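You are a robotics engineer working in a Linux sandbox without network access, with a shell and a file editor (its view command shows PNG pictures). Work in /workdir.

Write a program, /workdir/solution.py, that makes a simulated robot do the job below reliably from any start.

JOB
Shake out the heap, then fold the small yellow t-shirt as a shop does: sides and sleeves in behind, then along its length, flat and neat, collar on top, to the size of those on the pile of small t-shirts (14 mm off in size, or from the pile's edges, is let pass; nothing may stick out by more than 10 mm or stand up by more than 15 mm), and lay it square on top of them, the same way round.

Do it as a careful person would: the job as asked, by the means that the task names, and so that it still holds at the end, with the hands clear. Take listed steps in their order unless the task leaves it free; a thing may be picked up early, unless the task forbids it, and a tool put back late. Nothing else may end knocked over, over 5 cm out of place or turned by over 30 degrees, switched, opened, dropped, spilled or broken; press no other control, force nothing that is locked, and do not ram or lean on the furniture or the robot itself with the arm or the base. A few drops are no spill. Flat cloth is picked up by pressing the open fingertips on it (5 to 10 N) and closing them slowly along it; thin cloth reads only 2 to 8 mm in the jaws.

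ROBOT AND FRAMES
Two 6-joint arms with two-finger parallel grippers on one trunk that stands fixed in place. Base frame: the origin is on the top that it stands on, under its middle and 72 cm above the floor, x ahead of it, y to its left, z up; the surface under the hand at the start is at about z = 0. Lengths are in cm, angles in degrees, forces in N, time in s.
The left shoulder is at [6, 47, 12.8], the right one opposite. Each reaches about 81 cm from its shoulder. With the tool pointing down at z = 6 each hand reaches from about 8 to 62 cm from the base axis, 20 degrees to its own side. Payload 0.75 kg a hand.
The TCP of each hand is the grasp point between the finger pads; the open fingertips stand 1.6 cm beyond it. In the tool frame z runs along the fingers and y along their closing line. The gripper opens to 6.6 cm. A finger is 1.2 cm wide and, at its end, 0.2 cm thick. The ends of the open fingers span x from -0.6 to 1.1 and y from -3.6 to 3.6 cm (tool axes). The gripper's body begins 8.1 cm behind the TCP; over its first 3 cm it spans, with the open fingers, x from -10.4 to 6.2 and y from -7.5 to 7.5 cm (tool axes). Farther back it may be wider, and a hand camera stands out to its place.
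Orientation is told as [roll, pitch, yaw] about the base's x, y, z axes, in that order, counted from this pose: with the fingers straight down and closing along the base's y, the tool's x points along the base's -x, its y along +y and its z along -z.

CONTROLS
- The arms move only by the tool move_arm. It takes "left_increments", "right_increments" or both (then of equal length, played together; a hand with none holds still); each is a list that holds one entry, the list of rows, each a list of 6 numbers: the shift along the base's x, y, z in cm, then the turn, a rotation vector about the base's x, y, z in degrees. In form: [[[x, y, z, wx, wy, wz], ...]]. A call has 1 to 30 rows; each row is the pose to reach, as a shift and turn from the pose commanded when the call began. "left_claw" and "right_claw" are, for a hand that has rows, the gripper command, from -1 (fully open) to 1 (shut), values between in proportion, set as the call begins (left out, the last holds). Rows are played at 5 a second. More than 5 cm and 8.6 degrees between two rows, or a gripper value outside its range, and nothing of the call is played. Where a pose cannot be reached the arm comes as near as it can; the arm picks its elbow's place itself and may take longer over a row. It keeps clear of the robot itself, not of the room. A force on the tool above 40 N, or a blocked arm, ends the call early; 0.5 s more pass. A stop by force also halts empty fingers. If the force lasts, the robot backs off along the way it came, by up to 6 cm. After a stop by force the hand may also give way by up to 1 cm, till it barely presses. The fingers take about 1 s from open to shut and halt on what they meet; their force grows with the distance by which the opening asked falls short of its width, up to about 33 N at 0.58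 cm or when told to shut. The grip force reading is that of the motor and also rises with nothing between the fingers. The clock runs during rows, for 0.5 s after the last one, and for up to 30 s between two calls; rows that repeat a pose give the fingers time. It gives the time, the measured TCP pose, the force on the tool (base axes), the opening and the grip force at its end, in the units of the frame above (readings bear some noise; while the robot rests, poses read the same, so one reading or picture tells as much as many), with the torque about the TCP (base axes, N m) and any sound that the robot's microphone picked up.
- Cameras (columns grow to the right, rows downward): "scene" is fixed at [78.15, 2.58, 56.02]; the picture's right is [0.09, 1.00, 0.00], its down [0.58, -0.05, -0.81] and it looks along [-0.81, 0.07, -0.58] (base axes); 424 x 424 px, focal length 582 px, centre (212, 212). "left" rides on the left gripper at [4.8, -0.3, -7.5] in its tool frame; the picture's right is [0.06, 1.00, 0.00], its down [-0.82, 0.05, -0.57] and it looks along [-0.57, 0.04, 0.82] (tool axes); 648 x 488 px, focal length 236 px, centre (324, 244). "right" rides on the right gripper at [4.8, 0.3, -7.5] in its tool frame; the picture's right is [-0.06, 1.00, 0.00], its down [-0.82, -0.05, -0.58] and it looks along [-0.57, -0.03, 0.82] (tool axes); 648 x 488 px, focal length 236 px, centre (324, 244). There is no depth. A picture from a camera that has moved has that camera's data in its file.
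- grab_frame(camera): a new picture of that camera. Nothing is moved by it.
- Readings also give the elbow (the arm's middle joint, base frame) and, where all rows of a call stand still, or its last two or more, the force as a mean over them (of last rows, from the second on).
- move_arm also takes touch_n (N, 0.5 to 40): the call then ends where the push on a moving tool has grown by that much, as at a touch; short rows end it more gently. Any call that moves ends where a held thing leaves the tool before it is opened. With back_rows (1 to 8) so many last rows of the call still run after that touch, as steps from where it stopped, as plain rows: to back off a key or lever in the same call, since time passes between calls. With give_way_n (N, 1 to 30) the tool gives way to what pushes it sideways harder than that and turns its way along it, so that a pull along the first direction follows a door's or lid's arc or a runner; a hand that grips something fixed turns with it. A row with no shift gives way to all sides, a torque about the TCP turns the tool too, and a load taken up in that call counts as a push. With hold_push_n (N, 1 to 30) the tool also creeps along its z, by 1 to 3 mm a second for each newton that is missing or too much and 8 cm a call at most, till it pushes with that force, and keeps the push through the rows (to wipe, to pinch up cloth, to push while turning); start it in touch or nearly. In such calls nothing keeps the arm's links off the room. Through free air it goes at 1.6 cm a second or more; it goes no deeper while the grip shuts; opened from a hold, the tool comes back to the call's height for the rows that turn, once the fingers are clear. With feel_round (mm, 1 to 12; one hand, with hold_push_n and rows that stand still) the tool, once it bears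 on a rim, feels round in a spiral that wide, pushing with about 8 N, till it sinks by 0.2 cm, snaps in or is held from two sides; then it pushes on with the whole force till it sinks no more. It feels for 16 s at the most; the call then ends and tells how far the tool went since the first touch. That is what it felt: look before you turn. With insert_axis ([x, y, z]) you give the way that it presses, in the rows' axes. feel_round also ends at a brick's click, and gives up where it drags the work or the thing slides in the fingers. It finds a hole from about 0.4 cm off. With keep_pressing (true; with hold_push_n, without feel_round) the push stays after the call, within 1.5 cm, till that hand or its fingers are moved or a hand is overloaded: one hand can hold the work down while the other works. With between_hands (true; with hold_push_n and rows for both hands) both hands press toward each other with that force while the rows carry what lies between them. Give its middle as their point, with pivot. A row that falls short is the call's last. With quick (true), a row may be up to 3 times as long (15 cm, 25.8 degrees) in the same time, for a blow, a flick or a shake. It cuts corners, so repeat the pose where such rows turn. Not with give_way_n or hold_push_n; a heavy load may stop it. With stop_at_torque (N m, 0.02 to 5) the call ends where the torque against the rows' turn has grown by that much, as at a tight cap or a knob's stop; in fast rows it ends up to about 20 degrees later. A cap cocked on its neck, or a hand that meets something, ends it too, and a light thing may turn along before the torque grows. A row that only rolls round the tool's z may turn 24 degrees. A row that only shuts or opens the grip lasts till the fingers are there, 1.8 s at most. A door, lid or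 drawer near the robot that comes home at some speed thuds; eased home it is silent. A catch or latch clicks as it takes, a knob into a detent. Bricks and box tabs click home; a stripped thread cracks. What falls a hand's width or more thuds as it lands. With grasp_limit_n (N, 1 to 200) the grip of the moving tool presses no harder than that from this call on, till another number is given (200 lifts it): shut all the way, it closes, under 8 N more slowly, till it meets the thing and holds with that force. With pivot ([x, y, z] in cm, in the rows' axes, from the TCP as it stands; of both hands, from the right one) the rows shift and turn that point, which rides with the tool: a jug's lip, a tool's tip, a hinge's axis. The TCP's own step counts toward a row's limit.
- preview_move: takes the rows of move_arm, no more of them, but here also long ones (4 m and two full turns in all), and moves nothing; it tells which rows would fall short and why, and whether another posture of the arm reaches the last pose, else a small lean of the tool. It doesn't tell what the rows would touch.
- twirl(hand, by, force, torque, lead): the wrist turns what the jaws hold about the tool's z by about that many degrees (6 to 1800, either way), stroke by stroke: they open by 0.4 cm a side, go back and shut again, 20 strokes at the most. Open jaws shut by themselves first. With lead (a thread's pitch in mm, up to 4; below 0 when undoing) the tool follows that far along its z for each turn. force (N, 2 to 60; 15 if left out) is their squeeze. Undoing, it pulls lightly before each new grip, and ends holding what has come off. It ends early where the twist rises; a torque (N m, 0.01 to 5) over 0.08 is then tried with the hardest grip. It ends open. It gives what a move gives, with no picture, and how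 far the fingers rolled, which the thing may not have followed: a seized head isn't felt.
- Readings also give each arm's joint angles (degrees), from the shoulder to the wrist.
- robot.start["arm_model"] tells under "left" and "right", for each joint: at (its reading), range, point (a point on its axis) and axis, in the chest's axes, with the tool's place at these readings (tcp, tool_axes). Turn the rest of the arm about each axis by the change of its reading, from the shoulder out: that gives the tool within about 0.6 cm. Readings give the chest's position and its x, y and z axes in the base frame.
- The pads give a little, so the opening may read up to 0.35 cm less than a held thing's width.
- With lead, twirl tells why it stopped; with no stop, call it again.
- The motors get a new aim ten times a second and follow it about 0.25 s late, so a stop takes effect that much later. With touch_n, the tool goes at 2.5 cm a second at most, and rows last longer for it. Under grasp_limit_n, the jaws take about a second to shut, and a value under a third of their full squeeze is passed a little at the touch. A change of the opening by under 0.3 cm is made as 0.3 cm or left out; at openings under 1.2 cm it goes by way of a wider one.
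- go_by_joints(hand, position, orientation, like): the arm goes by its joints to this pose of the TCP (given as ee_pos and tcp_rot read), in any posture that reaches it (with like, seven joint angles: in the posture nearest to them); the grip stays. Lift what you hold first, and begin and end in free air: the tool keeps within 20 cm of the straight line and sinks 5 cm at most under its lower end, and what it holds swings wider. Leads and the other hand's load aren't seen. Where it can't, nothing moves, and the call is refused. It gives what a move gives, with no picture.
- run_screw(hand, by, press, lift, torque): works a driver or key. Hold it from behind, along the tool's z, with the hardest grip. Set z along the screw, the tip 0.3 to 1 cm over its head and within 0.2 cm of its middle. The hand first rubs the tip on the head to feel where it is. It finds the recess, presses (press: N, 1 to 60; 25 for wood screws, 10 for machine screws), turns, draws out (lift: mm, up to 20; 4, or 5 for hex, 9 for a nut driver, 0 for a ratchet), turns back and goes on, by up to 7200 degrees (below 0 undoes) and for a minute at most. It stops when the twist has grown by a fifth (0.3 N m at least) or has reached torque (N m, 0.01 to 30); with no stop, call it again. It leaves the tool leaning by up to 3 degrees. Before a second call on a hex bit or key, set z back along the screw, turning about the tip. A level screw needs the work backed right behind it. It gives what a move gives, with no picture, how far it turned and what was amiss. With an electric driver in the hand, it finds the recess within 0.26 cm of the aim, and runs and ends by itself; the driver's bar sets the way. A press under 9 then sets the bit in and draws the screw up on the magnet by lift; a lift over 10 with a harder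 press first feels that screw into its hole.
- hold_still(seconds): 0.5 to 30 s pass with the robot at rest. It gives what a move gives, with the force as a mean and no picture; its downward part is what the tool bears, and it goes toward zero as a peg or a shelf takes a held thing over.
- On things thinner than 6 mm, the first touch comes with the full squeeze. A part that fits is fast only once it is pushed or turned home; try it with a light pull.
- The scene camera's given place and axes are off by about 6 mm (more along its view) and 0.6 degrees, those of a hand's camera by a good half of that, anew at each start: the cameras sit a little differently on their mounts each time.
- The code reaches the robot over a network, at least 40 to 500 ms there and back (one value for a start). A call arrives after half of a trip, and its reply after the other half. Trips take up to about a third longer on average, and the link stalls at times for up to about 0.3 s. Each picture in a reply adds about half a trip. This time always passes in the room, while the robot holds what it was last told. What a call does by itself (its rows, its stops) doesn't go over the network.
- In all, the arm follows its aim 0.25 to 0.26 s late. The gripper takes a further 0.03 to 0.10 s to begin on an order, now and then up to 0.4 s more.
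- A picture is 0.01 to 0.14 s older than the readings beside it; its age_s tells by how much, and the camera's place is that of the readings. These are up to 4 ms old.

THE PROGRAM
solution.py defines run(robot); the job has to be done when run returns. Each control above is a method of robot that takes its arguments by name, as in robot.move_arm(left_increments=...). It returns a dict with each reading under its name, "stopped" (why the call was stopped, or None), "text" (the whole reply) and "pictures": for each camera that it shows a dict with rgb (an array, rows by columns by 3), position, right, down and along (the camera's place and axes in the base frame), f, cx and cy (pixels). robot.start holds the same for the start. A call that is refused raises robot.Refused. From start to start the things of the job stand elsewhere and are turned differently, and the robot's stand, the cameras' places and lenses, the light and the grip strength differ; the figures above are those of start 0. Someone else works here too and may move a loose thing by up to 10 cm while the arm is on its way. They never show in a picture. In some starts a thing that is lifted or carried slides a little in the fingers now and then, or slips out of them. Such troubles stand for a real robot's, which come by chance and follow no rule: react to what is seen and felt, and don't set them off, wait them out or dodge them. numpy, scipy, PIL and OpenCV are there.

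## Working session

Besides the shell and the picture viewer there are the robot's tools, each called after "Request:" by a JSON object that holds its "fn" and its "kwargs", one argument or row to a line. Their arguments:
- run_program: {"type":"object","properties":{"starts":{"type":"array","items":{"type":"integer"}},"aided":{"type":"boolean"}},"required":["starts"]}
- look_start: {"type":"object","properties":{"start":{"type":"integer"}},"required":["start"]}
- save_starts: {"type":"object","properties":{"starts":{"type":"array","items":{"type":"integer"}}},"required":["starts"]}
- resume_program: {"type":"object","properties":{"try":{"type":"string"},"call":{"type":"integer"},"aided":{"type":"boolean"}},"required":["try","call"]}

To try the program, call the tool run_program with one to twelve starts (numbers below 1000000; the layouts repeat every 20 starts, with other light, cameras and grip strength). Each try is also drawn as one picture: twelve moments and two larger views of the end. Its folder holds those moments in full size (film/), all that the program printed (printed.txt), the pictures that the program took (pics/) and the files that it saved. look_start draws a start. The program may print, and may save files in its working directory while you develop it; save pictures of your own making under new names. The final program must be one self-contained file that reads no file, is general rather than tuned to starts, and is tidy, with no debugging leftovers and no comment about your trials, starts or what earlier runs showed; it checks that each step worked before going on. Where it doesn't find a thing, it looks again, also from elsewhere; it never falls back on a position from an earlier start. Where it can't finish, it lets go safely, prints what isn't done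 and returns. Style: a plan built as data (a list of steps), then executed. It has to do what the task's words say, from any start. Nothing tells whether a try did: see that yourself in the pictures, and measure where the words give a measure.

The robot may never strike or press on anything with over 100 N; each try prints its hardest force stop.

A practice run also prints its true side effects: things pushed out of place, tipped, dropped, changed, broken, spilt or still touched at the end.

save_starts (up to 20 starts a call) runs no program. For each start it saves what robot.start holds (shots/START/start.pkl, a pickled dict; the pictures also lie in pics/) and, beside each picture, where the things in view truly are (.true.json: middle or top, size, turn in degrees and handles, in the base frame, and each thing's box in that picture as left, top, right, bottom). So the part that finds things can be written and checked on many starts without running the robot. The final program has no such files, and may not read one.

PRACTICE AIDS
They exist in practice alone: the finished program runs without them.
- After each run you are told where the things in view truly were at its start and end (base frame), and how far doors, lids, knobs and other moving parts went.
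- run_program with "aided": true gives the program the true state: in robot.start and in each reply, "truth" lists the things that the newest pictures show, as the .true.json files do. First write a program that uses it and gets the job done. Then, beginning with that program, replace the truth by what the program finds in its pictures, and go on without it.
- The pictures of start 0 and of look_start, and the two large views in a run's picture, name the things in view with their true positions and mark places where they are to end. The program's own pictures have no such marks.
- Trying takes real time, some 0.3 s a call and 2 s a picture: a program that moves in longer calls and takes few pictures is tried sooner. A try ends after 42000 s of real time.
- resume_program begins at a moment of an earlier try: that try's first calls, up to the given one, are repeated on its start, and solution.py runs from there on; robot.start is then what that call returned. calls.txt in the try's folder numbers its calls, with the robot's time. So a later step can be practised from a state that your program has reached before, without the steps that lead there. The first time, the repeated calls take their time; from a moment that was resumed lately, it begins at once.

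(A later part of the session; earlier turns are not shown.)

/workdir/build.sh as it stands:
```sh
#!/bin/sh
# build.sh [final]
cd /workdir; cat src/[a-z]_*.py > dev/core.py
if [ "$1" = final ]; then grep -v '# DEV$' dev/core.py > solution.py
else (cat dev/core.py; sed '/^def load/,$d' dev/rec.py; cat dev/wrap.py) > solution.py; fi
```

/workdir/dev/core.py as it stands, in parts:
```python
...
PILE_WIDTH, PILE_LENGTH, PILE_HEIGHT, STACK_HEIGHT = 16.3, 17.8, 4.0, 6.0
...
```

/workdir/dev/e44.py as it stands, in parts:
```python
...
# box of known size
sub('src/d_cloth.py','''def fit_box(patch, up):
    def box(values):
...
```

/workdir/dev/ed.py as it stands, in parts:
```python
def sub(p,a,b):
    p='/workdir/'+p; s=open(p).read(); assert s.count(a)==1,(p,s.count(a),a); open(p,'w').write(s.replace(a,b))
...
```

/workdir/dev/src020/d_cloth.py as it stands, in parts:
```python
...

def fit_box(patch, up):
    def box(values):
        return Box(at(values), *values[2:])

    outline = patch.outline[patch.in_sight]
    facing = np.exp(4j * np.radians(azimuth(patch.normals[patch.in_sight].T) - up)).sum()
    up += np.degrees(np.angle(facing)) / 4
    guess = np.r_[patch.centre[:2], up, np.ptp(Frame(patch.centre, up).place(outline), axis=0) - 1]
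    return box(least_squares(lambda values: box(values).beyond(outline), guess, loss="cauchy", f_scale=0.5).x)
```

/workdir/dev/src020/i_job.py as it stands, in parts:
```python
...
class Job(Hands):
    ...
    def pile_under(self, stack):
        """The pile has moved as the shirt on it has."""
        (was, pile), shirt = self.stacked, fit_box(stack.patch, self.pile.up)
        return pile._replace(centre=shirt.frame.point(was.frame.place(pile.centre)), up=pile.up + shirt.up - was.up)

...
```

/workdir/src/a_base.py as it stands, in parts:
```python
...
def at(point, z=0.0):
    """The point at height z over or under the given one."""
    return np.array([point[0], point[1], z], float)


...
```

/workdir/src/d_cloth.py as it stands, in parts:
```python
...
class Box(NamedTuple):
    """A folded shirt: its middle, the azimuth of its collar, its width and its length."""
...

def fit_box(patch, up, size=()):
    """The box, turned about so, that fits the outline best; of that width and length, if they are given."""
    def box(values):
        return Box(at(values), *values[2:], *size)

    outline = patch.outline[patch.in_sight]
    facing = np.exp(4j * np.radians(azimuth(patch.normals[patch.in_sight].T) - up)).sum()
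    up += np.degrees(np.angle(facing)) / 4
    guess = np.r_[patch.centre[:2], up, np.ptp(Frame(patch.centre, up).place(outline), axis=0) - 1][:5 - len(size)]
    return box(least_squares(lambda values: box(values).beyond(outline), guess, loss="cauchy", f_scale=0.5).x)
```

```bash
cd /workdir; cat src/i_job.py
```

```text
# ---------------------------------------------------------------- the job

# Places (x, y, z, yaw, lean) of the left and the right hand from which the cameras' errors are found.
LOOKOUTS = [((22, 14, 21, 0, 0), (30, -35, 21, 0, 0)), ((38, 14, 16, -90, 0), (34, -30, 28, 90, 0)),
            ((36, 14, 26, -50, 28), (32, -16, 18, 60, 0))]
# Slants and bearings for close looks at the pile: from over its middle, and from over each of its corners.
SIGHTS = ((8, 90), (25, 45), (25, 135), (25, 225), (25, 315))
NUDGES = (0.4, 0.8)  # How deep the sides of the folded shirt are nudged in, and once more if that is not enough.
BEST_WIDTH = PILE_WIDTH - 0.5  # Half way down the folded shirt; it is wider at the shoulders.
MOST_SHAKES, MOST_PUSHES, MOST_LAYINGS, MOST_SETBACKS = 45, 5, 6, 20


class Job(Hands):
    """The steps of the job. Each one ends by looking whether it has worked."""

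    def __init__(self, robot):
        super().__init__(robot)
        self.scene = self.cloth = self.frame = self.pile = self.home = self.hem = self.stacked = None
        self.folded, self.spent, self.barred = [], [], []
        self.shakes = self.hem_shakes = self.layings = self.trim = 0

    def take(self, *arguments, **options):
        self.cloth = None
        super().take(*arguments, **options)

    def look_over(self):
        views = [self.look(camera, picture) for camera, picture in self.robot.start["pictures"].items()
                 if self.state is self.robot.start or camera == "scene"]
        self.scene = next(view for view in views if view.camera == "scene")
        stations = [{hand: Pose(np.array(tip, float), attitude(yaw, lean, outward(hand, tip)))
                     for hand, (*tip, yaw, lean) in zip(HANDS, places)} for places in LOOKOUTS]
        for station in stations + [PARK]:
            self.move(station, step=10, rest=1)
            views += [self.look(hand) for hand in HANDS]
        self.errors, support = fit_camera_errors(views)
        self.robot.say("cal", support, {k: np.round(v, 3).tolist() for k, v in self.errors.items()})  # DEV
        self.take_stock(*HANDS)
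        if min(support.values()) < 100:
            raise Setback("the cameras do not agree")
        self.cloth = Cloth([view for view in views if view.camera in HANDS])
        self.pile = next(filter(None, map(pile_in, views)), None)
        self.find_pile()

    # ------------------------------------------------------------ shaking out

    def shake_out(self):
        """Hangs the shirt by two ends, then by its hem, until it lies flat and face up with its collar away."""
        self.folded, self.hem_shakes = [], 0
        while True:
            cloth = self.cloth = self.cloth or self.survey()
            if cloth.patch.area < 60:
                self.look_over()
                raise Setback("the shirt is not in sight")
            match = best_match(cloth.patch)
            flat = match.filled > 0.8 and all(match.near(place, side, 4.5) > 0.25
                                              for place in (NECK, HEM_CORNER) for side in (1, -1))
            face_up = flowers_face_up(cloth, match.frame) if flat else None
            self.robot.say("state", round(match.score, 2), round(match.filled, 2), flat, face_up, round(match.frame.up))  # DEV
            placed = abs(wrap(match.frame.up - FOLDING_PLACE.up)) < 15 and norm(match.frame.origin - FOLDING_PLACE.origin) < 8
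            if face_up and placed and not hem_rolled(cloth.patch, match.frame):
                self.frame, self.hem = match.frame, None
                return
            self.shakes += 1
            if self.shakes > MOST_SHAKES:
                raise Setback("the shirt will not lie flat")
            ends = [end for end in cloth.loose_ends() if self.pile.beyond(end.point) > 3.5]
            hems = self.likely_hems(cloth, ends, match, face_up) if len(ends) > 1 and self.hem_shakes < 3 else []
            if not any(self.hang_by_hem(cloth, *hem) for hem in hems):
                self.hem, self.hem_shakes = None, 0
                if not self.shake_by_ends(cloth, ends):
                    self.draw_in(cloth)

    def likely_hems(self, cloth, ends, match, face_up):
        """Pairs of corners that may be the hem's, and whether the first of them is known to be the left hand's."""
        matched = {hand: match.frame.point(HEM_CORNER, SIDE[hand] * (-1 if face_up is False else 1)) for hand in HANDS}
        for places, known in filter(None, [face_up is not None and (matched, True), self.hem,
                                           match.score > 0.36 and (matched, False)]):
            corners = [min(ends, key=lambda end: norm(end.point - places[hand]) - 3 * end.worth) for hand in HANDS]
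            if all(norm(corner.point - places[hand]) < 4 for hand, corner in zip(HANDS, corners)):
                yield corners, known
        corners = max(itertools.combinations(ends, 2), key=lambda pair: cloth.hem_likeness(*pair))
        if cloth.hem_likeness(*corners) > 0.25:
            yield corners, False

    def hang_by_hem(self, cloth, corners, known):
        """Lays the shirt out from its hem; if that would leave it face down, lays it sideways to change hands."""
        grips = [corner_grip(corner) for corner in corners]

        def route(shares):
            hang = Hang(shares, HEM_DROP, HEM_SPAN)
            crossed = abs(wrap(azimuth(grips[0].point - grips[1].point) - 90)) > 125
            if not known or (shares["left"] is grips[0]) != crossed:
                return hang.lift() + hang.lay(SIDEWAYS if known and crossed else INWARD)

        try:
            hold = choose_hold(grips, route)
        except Setback:
            return False
        hang, right_way = Hang(hold.grips, HEM_DROP, HEM_SPAN), hold.grips["left"] is grips[0] if known else None
        shows = [] if known else showing_places(hang, hold.stances, self.scene)[:5:4]
        self.take(cloth, hold)
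        self.hem, self.hem_shakes = None, self.hem_shakes + 1
        self.carry(hang.lift(*shows[0]) if shows else hang.lift(), step=7)
        for middle, line in shows:
            if right_way is None:
                self.carry([hang.held(middle, HEM_DROP + 5, line)], rest=2)
                right_way = front_faces_away(self.look("scene"), *(self.pose(hand).tip for hand in HANDS))
                self.robot.say("facing", right_way, middle, line)  # DEV
        lay = hang.lay(SIDEWAYS if right_way is False else INWARD)
        self.carry(lay[:-1], step=6)
        self.let_go(lay[-1])
        self.hem = ({OTHER[hand] if right_way is False else hand: at(pose.tip) for hand, pose in lay[-1].items()},
                    right_way is not None)
        self.robot.say("did", "swap" if right_way is False else "hem")  # DEV
        return True

    def shake_by_ends(self, cloth, ends):
        """Shakes the shirt by two clear corners that lie far apart, at best by one that hung low the time before."""
        def promise(pair):
            fresh = any(all(norm(end.point - point) > 12 for point in self.spent) for end in pair)
            return norm(pair[0].point - pair[1].point) * np.prod([min(end.worth, 0.45) for end in pair]) * (0.6 + fresh)

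        def route(shares):
            return Hang(shares, END_DROP).lift() + Hang(shares, END_DROP, WIDEST_SPAN).lay(AWAY)

        pairs = [pair for pair in itertools.combinations(ends, 2) if norm(pair[0].point - pair[1].point) > 12]
        for pair in sorted(pairs, key=promise, reverse=True)[:6]:
            with contextlib.suppress(Setback):
                hold = choose_hold([corner_grip(end) for end in pair], route)
                break
        else:
            return False
        hang = Hang(hold.grips, END_DROP)
        self.take(cloth, hold, flat=False)
        self.carry(hang.lift(), step=8)
        self.draw_taut(hang)
        self.play({hand: [self.aim[hand].shifted(-6 * UP)] * 2 + [self.aim[hand]] * 2 for hand in HANDS}, quick=True)
        self.check_hold()
        lay = hang.lay(AWAY)
        self.carry(lay[:-1], step=6)
        self.let_go(lay[-1])
        self.spent = [at(pose.tip) for pose in lay[-1].values()]
        self.robot.say("did (ends)", round(hang.span, 1))  # DEV
        return True

    def draw_taut(self, hang):
        """Parts the hands until the cloth holds them back."""
        self.take_stock(*HANDS)
        while hang.span < WIDEST_SPAN:
            hang.span = min(max(hang.span + 5, 25), WIDEST_SPAN)
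            self.carry(hang.lift()[-1:])
            reached = norm(self.pose("left").tip - self.pose("right").tip)
            self.robot.say("stretch", round(hang.span, 1), round(reached, 1))  # DEV
            if hang.span - reached > 1.8:
                hang.span = reached - 1
                return

    def draw_in(self, cloth):
        """Picks the shirt up with one hand, wherever it can be pinched, and draws it out in the middle of the table."""
        cloth = Cloth(cloth.views, 3.0)
        spots = MAP[cloth.patch.depth > 2]
        beyond = self.pile.beyond(spots)

        def route(shares):
            return [{hand: wish(tip) for hand in shares} for tip in
                    (at(grip.point, 25), at(MIDDLE - (6, 0, 0), 40), at(MIDDLE + (10, 0, 0), 5), at(MIDDLE + (14, 0, 0), 1))]

        for k in np.random.default_rng(self.shakes).permutation(np.flatnonzero(abs(beyond - 1) > 4))[:20]:
            grip = Grip(spots[k], 0, 90, 4.5)
            with contextlib.suppress(Setback):
                hold = choose_hold([grip], route)
                break
        else:
            raise Setback("no hand can get at the shirt")
        floor = PILE_HEIGHT if beyond[k] < 0 else 0.0
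        self.take(Cloth(cloth.views, floor + 2), hold, floor, flat=False)
        self.carry(route(hold.grips), step=6)
        self.let_go()
        self.robot.say("did draw")  # DEV

    # ------------------------------------------------------------ folding

    def check_folds(self):
        """Finds the shirt anew, and whether it lies flat with the folded sides tucked in."""
        if self.cloth is None:
            self.cloth = self.survey(0.7 if self.folded else 0.3)
            if self.cloth.patch.area < 380:
                raise Spoilt("the shirt is bunched up")
            across, down = PATTERN.T
            limits = [side * (crease(side, down) + 0.7 if side in self.folded else CUFF_TOP[0]) for side in (-1, 1)]
            match = Match(self.cloth.patch, self.frame, np.c_[np.clip(across, *limits), down])
            self.frame = match.frame
            across, down = self.frame.place(self.cloth.patch.outline).T
            self.robot.say("edges", np.round(self.frame.origin, 1), round(self.frame.up), round(match.filled, 2), round(match.score, 2), np.round([extent(self.cloth.patch, self.frame, 0, d, 3.5) for d in (4, 11, 17, 25, 31)], 1).T.tolist(), self.robot.shirt and self.robot.shirt["top_z"])  # DEV
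            if match.filled < 0.8 or any((side * across - crease(side, down)).max() > 3.5 for side in self.folded):
                raise Spoilt("the shirt does not lie flat with its sides in")
        return self.cloth

    def fold_side(self, side):
        cloth, frame = self.check_folds(), self.frame
        goal = Frame(frame.point((1.5, 0), side), frame.up) if self.folded else FOLDING_PLACE

        def route(grips):
            return side_route(grips, frame, goal, side)

        hold = choose_hold(side_grips(cloth.patch, frame, side, self.trim), route)
        stations = route(hold.grips)
        self.take(cloth, hold)
        self.carry(stations[:4], step=3.5)
        self.level_hands()
        self.carry(stations[4:-1], step=2.5)
        self.let_go(stations[-1], 2.2)
        self.robot.say("folded", side)  # DEV
        self.frame, self.folded = goal, self.folded + [side]
        self.check_folds()

    def level_hands(self):
        """Count the next move from the heights that the hands have got to, and keep the pull between them."""
        for hand in HANDS:
            rise = (self.pose(hand).tip - self.aim[hand].tip)[2] * UP
            self.command[hand], self.aim[hand] = self.command[hand].shifted(rise), self.aim[hand].shifted(rise)

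    def fold_onto_pile(self):
        cloth, frame = self.check_folds(), self.frame
        top, bottom = extent(cloth.patch, frame, 1, 0, 5.5)
        down = (top + bottom - HEM_MIDDLE[1]) / 2 + UPPER_HALF
        right, left = extent(cloth.patch, frame, 0, down)
        fold = Frame(frame.point(((left + right) / 2, down)), frame.up)

        grips = [Grip(frame.point((across, down)), frame.up, 0, LIFT_GAP, keeps_lean=True)
                 for across in (left - LIFT_INSET, right + LIFT_INSET)]
        span = left - right - 2 * LIFT_INSET - 1
        self.take(cloth, choose_hold(grips, lambda shares: shares["left"] is grips[0] and length_route(span, fold, self.pile)))
        span = norm(self.taken_at["left"].tip - self.taken_at["right"].tip) + LIFT_STRETCH
        self.robot.say("pinched", [self.gap(h) for h in HANDS], self.stances, round(span, 1))  # DEV
        self.take_stock(*HANDS)
        self.carry(length_route(span, fold, self.pile)[:3], step=3.5, rest=1)
        self.look("scene")  # DEV
        for seen in filter(None, (pile_in(self.look(hand)) for hand in HANDS)):
            if norm(seen.centre - self.pile.centre) > 2.5:
                self.pile = seen._replace(up=self.pile.up + wrap(2 * (seen.up - self.pile.up)) / 2)
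                self.carry(length_route(span, fold, self.pile)[2:3], step=3.5, rest=1)
        stations = length_route(span, fold, self.pile)
        for leg in stations[3:4], stations[4:-2], stations[-2:-1]:
            self.take_stock(*HANDS)
            self.carry(leg, step=3.3)
            self.robot.say("laid", [(np.round(self.pose(h).tip - self.aim[h].tip, 1).tolist(), self.gap(h)) for h in HANDS])  # DEV
        self.let_go(stations[-1], 2.8)
        self.robot.say("folded length", round(top, 1), round(bottom, 1), round(left - right, 1))  # DEV
        self.layings += 1
        self.park()
        stack = stack_in([self.look("right")], self.pile.centre)
        if not stack or norm(stack.patch.centre - self.pile.centre) > 5:
            raise Spoilt("the shirt is not on the pile")

    def pat_flat(self):
        self.park()
        first, *stations = pat_route(self.pile)
        self.go(*way(self.aim, first), step=10, rest=1, gaps={"right": 3.0})
        self.take_stock("right")
        self.go(*stations, step=3.1)

    def square_sides(self, depth):
        self.park()
        high, low, *stations = square_route(self.pile, depth)
        self.go(*way(self.aim, high), low, step=9, rest=1, gaps=dict.fromkeys(HANDS, 2.5))
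        self.take_stock(*HANDS)
        self.go(*stations, step=2.3)

    def neaten(self):
        for depth in NUDGES:
            self.pat_flat()
            self.square_sides(depth)
            if not (amiss := self.measure_stack()):
                return
        if self.layings < MOST_LAYINGS:
            self.trim = np.clip(self.trim + (self.stacked[0].width - BEST_WIDTH) / 6, -0.4, 0.4)
            self.robot.say("trim", round(self.stacked[0].width, 2), round(self.trim, 2))  # DEV
            raise Spoilt(amiss)

    # ------------------------------------------------------------ the pile

    def pile_under(self, stack):
        """The pile has moved as the shirt on it has."""
        was, pile = self.stacked
        shirt = fit_box(stack.patch, self.pile.up, (was.width, was.length))
        return pile._replace(centre=shirt.frame.point(was.frame.place(pile.centre)), up=pile.up + shirt.up - was.up)

    def pile_near(self, place, sight):
        view = self.look_from(at(place, PILE_HEIGHT), *sight)
        stack = self.stacked and stack_in([view], place)
        if stack and stack.patch.in_sight.mean() < 0.85:
            stack = stack_in([view, self.look_from(at(stack.patch.centre, PILE_HEIGHT), *sight)], stack.patch.centre)
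        return self.pile_under(stack) if stack and stack.patch.in_sight.mean() > 0.65 else pile_in(view)

    def find_pile(self):
        """Looks at the pile from close by, and round about if it is not where it was."""
        self.park()
        places = [self.pile.centre] if self.pile else []
        for place, sight in itertools.product(places + [at((32, y)) for y in (-30, -45, -15)], SIGHTS[:2]):
            if pile := self.pile_near(place, sight):
                self.pile = pile
                self.robot.say("pile", np.round(pile.centre[:2], 1), round(pile.up), [(t["centre"][:2], round(wrap(t["yaw"] + 90))) for k, t in sorted(self.robot.things.items())[::-1] if "folded" in k])  # DEV
                return
        raise Setback("the pile is not in sight")

    def slide_pile(self, there, misfit, shirt=None):
        """Pushes and looks till the pile is there. After a push that was held up, the next comes from another side."""
        for _ in range(MOST_PUSHES):
            if there(self.pile):
                return
            self.park()
            barred, self.barred = self.barred, []
            push = next_push(self.pile, misfit, shirt, barred)
            hand, approach, stations = push_poses(push)
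            self.robot.say("push", hand, np.round(push.after().centre[:2], 1), round(push.after().up), "arc", [float(a) for a in push[1:]])  # DEV
            self.barred = [push.quarter]
            self.go(*approach, stations[0], step=9, rest=1, gaps={hand: FULL_GAP})
            self.take_stock(hand)
            self.go(*stations[1:-2], step=2)
            self.pile, self.barred = push.after(), []
            self.go(*stations[-2:])
            self.find_pile()
        raise Setback("the pile does not get there")

    def fetch_pile(self):
        shirt = self.check_folds().patch
        self.find_pile()
        self.home = self.home or self.pile
        self.slide_pile(lambda pile: out_of_hand(pile) < 0.5, unhandiness, shirt)
        self.park()

    def set_pile_aside(self):
        if self.home:
            self.slide_pile(lambda pile: pile.centre[1] < -24, lambda pile: 2 * hindrance(pile), self.cloth.patch)

    def return_pile(self):
        if self.home:
            self.find_pile()
            self.slide_pile(lambda pile: displacement(pile, self.home) < 1, lambda pile: 4 * displacement(pile, self.home))

    def clear_pile(self):
        """Takes the shirt away if it has come to lie on the pile or against it."""
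        self.stacked = None
        for _ in range(3):
            self.cloth = self.survey()
            if not (self.pile.beyond(self.cloth.patch.outline) < 0.5).any():
                with contextlib.suppress(Setback):
                    return self.find_pile()
            self.draw_in(self.cloth)
        raise Setback("the shirt is still on the pile")

    def measure_stack(self):
        """What is amiss with the shirt on the pile, if anything."""
        self.park()
        stack = stack_in([self.look_from(at(self.pile.centre, STACK_HEIGHT), slant, self.pile.up + bearing)
                          for slant, bearing in SIGHTS], self.pile.centre)
        self.park()
        if not stack:
            raise Spoilt("the shirt is not on the pile")
        self.stacked = fit_box(stack.sights[0], self.pile.up), self.pile
        found = faults(stack, self.pile)
        self.robot.say("box", *faults.note, "top", self.robot.shirt and self.robot.shirt["top_z"], found)  # DEV
        return found and "the folded shirt " + " and ".join(found)

    def report(self):
        amiss = self.measure_stack()
        print(f"Not done: {amiss}" if amiss else "The shirt lies folded on the pile.")


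class Step(NamedTuple):
    name: str
    action: object
    arguments: tuple = ()


SLIDE_BACK = Step("slide the pile back to its place", Job.return_pile)
PLAN = [Step("find the heap and the pile", Job.look_over),
        Step("shake the shirt out and lay it face up", Job.shake_out),
        Step("fold one side and its sleeve in behind", Job.fold_side, (-1,)),
        Step("fold the other side and its sleeve in behind", Job.fold_side, (1,)),
        Step("slide the pile to where both hands reach it", Job.fetch_pile),
        Step("fold the shirt along its length onto the pile", Job.fold_onto_pile),
        Step("pat the shirt flat and neat", Job.neaten),
        SLIDE_BACK,
        Step("look the finished pile over", Job.report)]
START_OVER = [Step("take the shirt off the pile", Job.clear_pile), Step("slide the pile aside", Job.set_pile_aside), *PLAN[1:]]


def run(robot):
    job, steps, setbacks = Job(robot), list(PLAN), 0
    while steps:
        try:
            steps[0].action(job, *steps[0].arguments)
            steps.pop(0)
        except (Setback, robot.Refused) as trouble:
            print(f"Could not {steps[0].name}: {trouble}")
            robot.say("setback", steps[0].name[:9], trouble)  # DEV
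            job.put_down()
            setbacks += 1
            if isinstance(trouble, Spoilt):
                steps = list(START_OVER)
            if setbacks >= MOST_SETBACKS:
                print("Not done: " + "; ".join(step.name for step in steps))
                steps = [SLIDE_BACK] if setbacks == MOST_SETBACKS else []
    job.park()
```

```bash
cd /workdir; cat dev/ed.py; cat dev/dry.sh; cat dev/wrap.py; cat dev/rec.py; sed -n 1,200p dev/fake.py
```

```text
def sub(p,a,b):
    p='/workdir/'+p; s=open(p).read(); assert s.count(a)==1,(p,s.count(a),a); open(p,'w').write(s.replace(a,b))
def cut(p,a,b,new):
    p='/workdir/'+p; s=open(p).read(); i=s.index(a); j=s.index(b,i) if b else len(s); open(p,'w').write(s[:i]+new+s[j:])
#!/bin/bash
cd /workdir && ./build.sh; cd dev; L=("$@"); h=$(( (${#L[@]}+1)/2 ))
OMP_NUM_THREADS=1 python3 fake.py ${L[@]:0:$h} > /tmp/a.txt 2>&1 &
OMP_NUM_THREADS=1 python3 fake.py ${L[@]:$h} > /tmp/b.txt 2>&1; wait
for n in $@; do echo -n "== $n "; grep '>>' /tmp/f_start$n/trace.txt | grep 'variant\|did\|setback\|folded\|push \|facing\|crash\|pinched' | cut -c6-70 | head -22 | tr '\n' ';'; echo; done; grep -hv '>>' /tmp/a.txt /tmp/b.txt | uniq | cut -c1-200; for n in $@; do grep -A30 '>> crash' /tmp/f_start$n/trace.txt | tail -7; done


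run_job=run
def run(robot):
    R=Rec(robot,limit=220)
    try: run_job(R)
    except TimeoutError: R.say('timeout')
    except Exception: R.say('crash',traceback.format_exc())
"""Development only: wraps the robot and records every call."""
import cv2, time, pickle, json, numpy as np, os, traceback
class Rec:
    def __init__(s,robot,limit=600):
        s.limit=limit
        s._r=robot; s.start=robot.start; s.Refused=robot.Refused; s.t0=time.time(); s.n=0; s.f=open('trace.txt','w'); s.p=open('log.pk','wb'); s.last=robot.start
        s.things={}; s._truth(robot.start); s.dump(dict(what='start',reply=robot.start))
    def dump(s,e):
        if (e.get('reply') or {}).get('pictures'):
            e=dict(e,reply=dict(e['reply'],pictures={c:dict(p,rgb=cv2.imencode('.jpg',p['rgb'][...,::-1],[cv2.IMWRITE_JPEG_QUALITY,96,cv2.IMWRITE_JPEG_SAMPLING_FACTOR,cv2.IMWRITE_JPEG_SAMPLING_FACTOR_444])[1]) for c,p in e['reply']['pictures'].items() if e['what']!='move_arm'}))
        pickle.dump(e,s.p); s.p.flush()
    def _truth(s,r):
        for t in r.get('truth') or []: s.things[t['name']]=t
    @property
    def shirt(s): return s.things.get('small yellow t-shirt')
    def say(s,*a): print('  >>',*a,file=s.f,flush=True); s.dump(dict(what='say',text=' '.join(map(str,a)),n=s.n))
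    def __getattr__(s,name):
        def call(**k):
            if time.time()-s.t0>60*(s.limit-12*('hold_push_n' in k)): raise TimeoutError
            r=getattr(s._r,name)(**k); s.n+=1; s._truth(r)
            if 'left_ee_pos' in r: s.last=r
            who='/'.join(f.name for f in traceback.extract_stack()[:-1] if f.name not in('<module>','run','play','move','main','call','<lambda>','_run_code','_run_module_as_main'))
            s.dump(dict(what=name,n=s.n,who=who,args=k,reply=r,last={a:b for a,b in s.last.items() if a!='pictures'}))
            o={a:b for a,b in k.items() if 'incr' not in a}
            print(f"#{s.n} {who} {o} t={r.get('t')} real={time.time()-s.t0:.0f}",file=s.f)
            if 'left_ee_pos' in r:
                for h in ('left','right'):
                    if h+'_increments' in k: print('     ',h,len(k[h+'_increments'][0]),r[h+'_ee_pos'],r[h+'_tcp_rot'],'F',r[h+'_ft_force'],'gap',r[h+'_finger_gap'],r[h+'_grasp_force'],file=s.f)
                extra=r['text'].split('chest axes')[1].split('\n')[1:]
                if extra or r['stopped']: print('      !!',r['stopped'],extra,file=s.f)
                t=s.shirt
                if t: print('      shirt',t['own_corners'],t['neck'],t['lies_open'],t['top_z'],file=s.f)
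            s.f.flush()
            return r
        return call
def start_number():
    import re
    m=re.search(r'start(\d+)',os.getcwd()); return int(m.group(1)) if m else 0
def load(run):
    out=[]
    with open(f'/workdir/runs/{run}/log.pk','rb') as f:
        while True:
            try: out.append(pickle.load(f))
            except EOFError: return out
            for p in ((out[-1].get('reply') or {}).get('pictures') or {}).values():
                if p['rgb'].ndim<3: p['rgb']=np.ascontiguousarray(cv2.imdecode(p['rgb'],1)[...,::-1])
"""Kinematic stand-in with a paper shirt: only for catching crashes, reach and row limits."""
import pickle, numpy as np, sys, os, importlib.util, json, glob, cv2
from scipy.spatial.transform import Rotation as Rot
import core
from core import at,norm,unit,heading,azimuth,Frame,UP
class Fake:
    class Refused(Exception): pass
    def __init__(s,n):
        s.start=pickle.load(open(f'/workdir/shots/{n%20}/start.pkl','rb')); s.T={}; s.rng=np.random.default_rng(n)
        for f in glob.glob(f'/workdir/shots/{n%20}/pics/*.true.json'):
            for t in json.load(open(f))['things']: s.T[t['name']]=t
        s.start['truth']=list(s.T.values()); s.st=dict(s.start); s.k=0; s.X=None; s.held={}; s.top=0; s.up=1
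        g=np.array([(a,d) for a in np.arange(-21,21,.3) for d in np.arange(0,36,.3) if cv2.pointPolygonTest(np.float32(core.PATTERN),(a,d),True)>=.2])
        H,C=core.HEM_CORNER,core.CUFF_TOP
        s.U=np.r_[[(-H[0],H[1]),H,C,(-C[0],C[1]),core.NAPE],g]
        s.fl=np.array([norm(s.U-(a,7.8))<1 for a in(-4.4,0,4.4)]); s.start['pictures']={c:s.grab_frame(c)['pictures'][c] for c in s.start['pictures']}
    def truth(s):
        if s.X is not None: s.T['small yellow t-shirt']=dict(s.T['small yellow t-shirt'],own_corners=s.X[:4].round(1).tolist(),neck=s.X[4].round(1).tolist())
        return list(s.T.values())
    def tip(s,h):
        M=Rot.from_euler('xyz',s.st[h+'_tcp_rot'],degrees=True).as_matrix(); return np.array(s.st[h+'_ee_pos'])-1.6*M[:,2],M
    def grab_frame(s,camera):
        p=dict(s.start['pictures'][camera])
        if camera!='scene':
            t,M=s.tip(camera); M0=Rot.from_euler('xyz',s.start[camera+'_tcp_rot'],degrees=True).as_matrix(); D=M@M0.T
            p['position']=s.st[camera+'_ee_pos']+D@np.subtract(p['position'],s.start[camera+'_ee_pos'])
            for k in('right','down','along'): p[k]=D@p[k]
        im=np.zeros_like(p['rgb']); im[:]=(170,115,70); ax=np.array([p['right'],p['down'],p['along']]).T
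        def dots(X,col):
            L=(X-p['position'])@ax; L=L[L[:,2]>2]
            for l in L: cv2.circle(im,(int(16*(p['cx']-.5+p['f']*l[0]/l[2])),int(16*(p['cy']-.5+p['f']*l[1]/l[2]))),int(16*.25*p['f']/l[2]),col,-1,shift=4)
        w=s.T['folded white t-shirt']; u=w['yaw']+90; F=Frame(at(w['centre'],3.5)+7.8*heading(u)+.5*heading(u+90),u); k=(abs(s.U[:,0])<8)&(s.U[:,1]<17.6)
        dots(F.point(s.U[k]),(215,212,208))
        q=norm((s.U-(0,0))/(5.2,5.5)); dots(F.point(s.U[(q>.7)&(q<.95)]),(185,182,180))
        for f,c in zip(s.fl,((215,70,60),(130,80,170),(215,70,60))): dots(F.point(s.U[f]),c)
        X=s.X
        if X is None:
            c=np.array(s.T['small yellow t-shirt']['own_corners'])[[0,2,3]]; X=np.array([at(c[0]+a*(c[1]-c[0])+b*(c[2]-c[0]),.3) for a in np.arange(0,1,.012) for b in np.arange(0,1-a,.012)])
        up=s.up
        if len(s.held)==2 and s.top>30 and s.X is not None:
            l,r=s.tip('left')[0],s.tip('right')[0]; X=(l+r)/2+np.outer(s.U[:,0],unit(l-r))+np.outer(s.U[:,1]-34,UP)
            up=(norm(s.held['left']-s.X[0])<norm(s.held['left']-s.X[1]))==((p['position']-l)@np.cross(l-r,UP)>0)
        dots(X,(190,165,70))
        if s.X is not None and up:
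            for f,c in zip(s.fl,((215,90,60),(130,90,140),(215,90,60))): dots(X[f],c)
        p['rgb']=im; return {'pictures':{camera:p},'text':'taken','truth':s.truth()}
    def drop(s):
        A=np.array(list(s.held.values())); B=np.array([at(s.tip(h)[0]) for h in s.held])
        if s.top>26 and len(A)==2:
            U=s.U[[2,3]][::s.rng.choice([1,-1])] if s.X is None else s.U[[norm(s.X-a).argmin() for a in A]]
            e=unit(U[0]-U[1]); q=s.U-U.mean(0); E=unit(B[0]-B[1]); N=np.cross(E,UP); N*=np.sign(N@([29,4,0]-B.mean(0))); d=q@[e[1],-e[0]]
            s.X=B.mean(0)+np.outer(q@e,E)+np.outer(abs(d) if s.X is None else d*np.sign(d.mean()),N)+.3*UP
            s.up=np.cross(s.X[4]-s.X[0],s.X[1]-s.X[0])[2]<0
        elif s.X is None: pass
        elif len(A)==1: s.X=(s.X-s.X.mean(0))*[1,1,0]+B[0]-(9,0,-.3)
        elif s.top>17.5:
            e=unit(A[0]-A[1]); q=s.X-A.mean(0); E=unit(B[0]-B[1]); s.X=B.mean(0)+np.outer(q@e,E)+np.outer(abs(q@np.cross(e,UP)),np.cross(E,UP))+5*UP; s.up=1
        elif len(A)==2 and norm(A[0]-A[1])>24:
            e=unit(A[0]-A[1]); n=np.cross(e,UP); q=s.X-A.mean(0); d=q@n; E=unit(B[0]-B[1]); s.X=B.mean(0)+np.outer(q@e,E)+np.outer(abs(d)*np.sign(d.mean()),np.cross(E,UP))+.3*UP
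        elif norm(A-B).max()>5 and norm(B-at(s.X.mean(0))).min()<norm(A-at(s.X.mean(0))).max()+3:
            for a,b in zip(A,B):
                e=unit(a-b); d=(s.X-(a+b)/2)@e; k=(d>0)&((norm(s.X-a)<14)|(norm(a-b)>26)); s.X=s.X-np.outer(2*d*k,e)
        s.held={}; s.top=0
    def move_arm(s,**k):
        s.st=dict(s.st); s.k+=1
        if any(k.get(h+'_claw',1)<1 for h in s.held): s.drop()
        for h in('left','right'):
            if h+'_increments' not in k: continue
            rows=np.array(k[h+'_increments'][0]); assert 1<=len(rows)<=30; q=3 if k.get('quick') else 1
            a=np.r_[np.zeros((1,6)),rows]; assert np.linalg.norm(np.diff(a[:,:3],axis=0),axis=1).max()<=5*q,'step'
            r=Rot.from_rotvec(a[:,3:],degrees=True); assert np.degrees((r[1:]*r[:-1].inv()).magnitude()).max()<=8.6*q,'turn'
            R0=Rot.from_euler('xyz',s.st[h+'_tcp_rot'],degrees=True)
            if h in s.held: s.top=max(s.top,s.st[h+'_ee_pos'][2]+rows[:,2].max()-1.6)
            s.st[h+'_ee_pos']=list(np.round(s.st[h+'_ee_pos']+rows[-1,:3],2)); s.st[h+'_tcp_rot']=list(np.round((r[-1]*R0).as_euler('xyz',degrees=True),1))
            if h+'_claw' in k:
                assert -1<=k[h+'_claw']<=1; s.st[h+'_finger_gap']=max(.4,3.3*(1-k[h+'_claw']))
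                if k[h+'_claw']==1: s.held[h]=at(s.tip(h)[0])
        s.st['t']+=len(rows)*.2+.7+2*('hold_push_n' in k); s.st['truth']=s.truth()
        return s.st
if __name__=='__main__':
    sp=importlib.util.spec_from_file_location('sol','/workdir/solution.py'); m=importlib.util.module_from_spec(sp); sp.loader.exec_module(m)
    m.fit_camera_errors=core.fit_camera_errors=lambda V:({k:0*v for k,v in core.SPREAD.items()},{'left':999,'right':999})
    m.MOST_LAYINGS=core.MOST_LAYINGS=int(os.environ.get("ML",1))
    op=m.next_push
    def pp(p):
        g=p.after(); f.T['folded white t-shirt']=dict(f.T['folded white t-shirt'],centre=list(at(g.centre,3)),yaw=g.up-90)
        if f.X is not None and f.X[:,2].mean()>4: f.X=g.centre+(f.X-p.pile.centre)@core.turn((g.up-p.pile.up)*UP).T
        return p
    m.next_push=lambda *a: pp(op(*a))
    for n in sys.argv[1:]:
        os.makedirs(f'/tmp/f_start{n}',exist_ok=True); os.chdir(f'/tmp/f_start{n}'); f=Fake(int(n)); m.run(f); print(n,'t',round(f.st['t']),'off',None if f.X is None else np.round((f.X.min(0)+f.X.max(0))/2-f.T['folded white t-shirt']['centre'],1))
        os.system("grep '>>' trace.txt | grep -i 'setback' | cut -c1-150; rm -f log.pk")
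```

```bash
cd /workdir; cat > dev/e45.py <<'E'
from ed import *
sub('src/i_job.py','BEST_WIDTH = PILE_WIDTH - 0.5','BEST_WIDTH = PILE_WIDTH - 1.0')
sub('src/i_job.py','fit_box(stack.patch, self.pile.up, (was.width, was.length))','fit_box(stack.patch, self.pile.up)')
sub('src/i_job.py','stack.patch.in_sight.mean() < 0.85','stack.patch.in_sight.mean() < 0.78')
sub('src/d_cloth.py','def fit_box(patch, up, size=()):\n    """The box, turned about so, that fits the outline best; of that width and length, if they are given."""','def fit_box(patch, up):\n    """The box, turned about so, that fits the outline best."""')
sub('src/d_cloth.py','Box(at(values), *values[2:], *size)','Box(at(values), *values[2:])')
sub('src/d_cloth.py',' - 1][:5 - len(size)]',' - 1]')
E
cd dev; python3 e45.py; cd ..; time dev/dry.sh 184 187 188 186 193 202 205 209
```

```text
== 184 facing None [30.  6.  0.] 90;facing None [30.  0.  0.] 90;did hem;facing False [30.  6.  0.] 90;did swap;did hem;folded -1;folded 1;push right [ 23.  -19.2] 11 arc [1.0, 28.75, 5.0, 0.0];push right [ 30.3 -17.5] 16 arc [0.0, 7.5, 5.0, 0.0];pinched [0.4, 0.4] {'left': (np.float64(-77.9411574648964), 20), ;folded length 0.1 34.8 14.1;push right [ 29.2 -47.3] -4 arc [3.0, 30.0, -20.0, -8.0];
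== 187 facing None [24.  6.  0.] 110;facing None [30.  6.  0.] 110;did hem;facing True [24.  6.  0.] 110;did hem;folded -1;folded 1;push right [ 22.5 -19. ] -2 arc [1.0, 22.5, -20.0, 0.0];push right [ 29.9 -18. ] 18 arc [0.0, 7.5, 20.0, 0.0];pinched [0.4, 0.4] {'left': (np.float64(-77.97044296971667), 20),;folded length 0.1 34.7 14.2;push right [ 29.2 -28.9] -27 arc [3.0, 11.25, -45.0, 0.0];push right [ 28.1 -39.8] 14 arc [3.0, 11.25, 40.0, 0.0];
== 188 facing None [30.  6.  0.] 110;facing None [30.  0.  0.] 110;did hem;facing False [30.  6.  0.] 110;did swap;did hem;folded -1;folded 1;push right [ 25.3 -18.9] 12 arc [1.0, 22.5, 0.0, 0.0];push right [ 30.2 -17.6] 18 arc [0.0, 5.0, 5.0, 0.0];pinched [0.4, 0.4] {'left': (np.float64(-77.43577793250351), 20),;folded length 0.0 34.7 14.2;push right [ 30.2 -31.1] -18 arc [3.0, 13.75, -35.0, 0.0];push right [ 29.8 -41. ] 13 arc [3.0, 10.0, 30.0, 0.0];
== 186 facing None [30.  6.  0.] 90;facing None [36. 12.  0.] 90;did hem;facing False [30.  6.  0.] 90;did swap;did hem;folded -1;folded 1;push right [ 24.5 -20.4] 21 arc [1.0, 12.5, -10.0, 0.0];push right [ 30.4 -18.1] 21 arc [0.0, 6.25, 0.0, 0.0];pinched [0.4, 0.4] {'left': (np.float64(-77.88504045294593), 30),;folded length 0.0 34.7 14.0;push right [ 24.6 -20.3] 21 arc [2.0, 6.25, 0.0, 0.0];push right [ 30.  -31.6] 31 arc [3.0, 12.5, 10.0, 0.0];
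== 193 facing None [30.  0.  0.] 110;facing None [30.  6.  0.] 110;did hem;facing True [30.  0.  0.] 110;did hem;folded -1;folded 1;push right [ 32.6 -16.9] 23 arc [1.0, 26.25, 30.0, 0.0];pinched [0.4, 0.4] {'left': (np.float64(-77.71628393116134), 30),;folded length 0.1 34.7 14.0;push right [ 36.3 -42.6] -7 arc [3.0, 26.25, -30.0, 0.0];
== 202 facing None [30.  6.  0.] 90;facing None [30. 12.  0.] 90;did hem;facing False [30.  6.  0.] 90;did swap;did hem;folded -1;folded 1;push right [ 29.9 -17.7] 20 arc [1.0, 23.75, 5.0, -8.0];pinched [0.4, 0.4] {'left': (np.float64(-77.80722426403229), 30),;folded length -0.0 34.7 13.8;push right [ 33.8 -41.1] 15 arc [3.0, 23.75, -5.0, -8.0];
== 205 facing None [30.  6.  0.] 90;facing None [36. 12.  0.] 90;did hem;facing True [30.  6.  0.] 90;did hem;folded -1;folded 1;push right [ 24.3 -20.1] 22 arc [1.0, 10.0, -10.0, 0.0];push right [ 29.  -18.3] 22 arc [0.0, 5.0, 0.0, 0.0];pinched [0.4, 0.4] {'left': (np.float64(-77.88547718231035), 30),;folded length 0.2 34.7 14.0;push right [ 24.4 -20.1] 22 arc [2.0, 5.0, 0.0, 0.0];push right [ 28.8 -29.1] 32 arc [3.0, 10.0, 10.0, 0.0];
== 209 facing None [30.  6.  0.] 110;facing None [36.  6.  0.] 110;did hem;facing True [30.  6.  0.] 110;did hem;folded -1;folded 1;push right [ 33.3 -14.1] 13 arc [1.0, 11.25, 50.0, 0.0];pinched [0.4, 0.4] {'left': (np.float64(-77.97307768997814), 20),;folded length -0.1 34.7 14.2;push left [ 33.9 -16.5] 13 arc [3.0, 2.5, 0.0, 0.0];push right [ 31.5 -26. ] -27 arc [3.0, 10.0, -40.0, -8.0];
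Not done: the folded shirt is 22 mm off in size and is 28 mm off the pile's edge
184 t 277 off [ 2.7 -0.3  2. ]
Not done: the folded shirt is 22 mm off in size and is 26 mm off the pile's edge
187 t 262 off [2.6 0.7 2. ]
Not done: the folded shirt is 21 mm off in size and is 27 mm off the pile's edge
188 t 286 off [2.5 0.7 2. ]
Not done: the folded shirt is 24 mm off in size and is 24 mm off the pile's edge
186 t 284 off [2.2 0.5 2. ]
Not done: the folded shirt is 24 mm off in size and is 26 mm off the pile's edge
193 t 240 off [ 2.4 -1.2  2. ]
Not done: the folded shirt is 24 mm off in size and is 24 mm off the pile's edge
202 t 259 off [2.4 0.  2. ]
Not done: the folded shirt is 24 mm off in size and is 25 mm off the pile's edge
205 t 258 off [2.3 0.6 2. ]
Not done: the folded shirt is 25 mm off in size and is 27 mm off the pile's edge
209 t 252 off [ 1.7 -1.3  2. ]
real	1m7.550s
user	2m5.834s
sys	0m0.857s
```

```bash
cd /workdir; ./build.sh; rm -rf dev/src021; cp -r src dev/src021; python3 -c "import ast;ast.parse(open('solution.py').read())"; df -h . | tail -1; du -sh runs
```

```text
/dev/vda        252G  8.6G   73G  11% /
3.5G	runs
```

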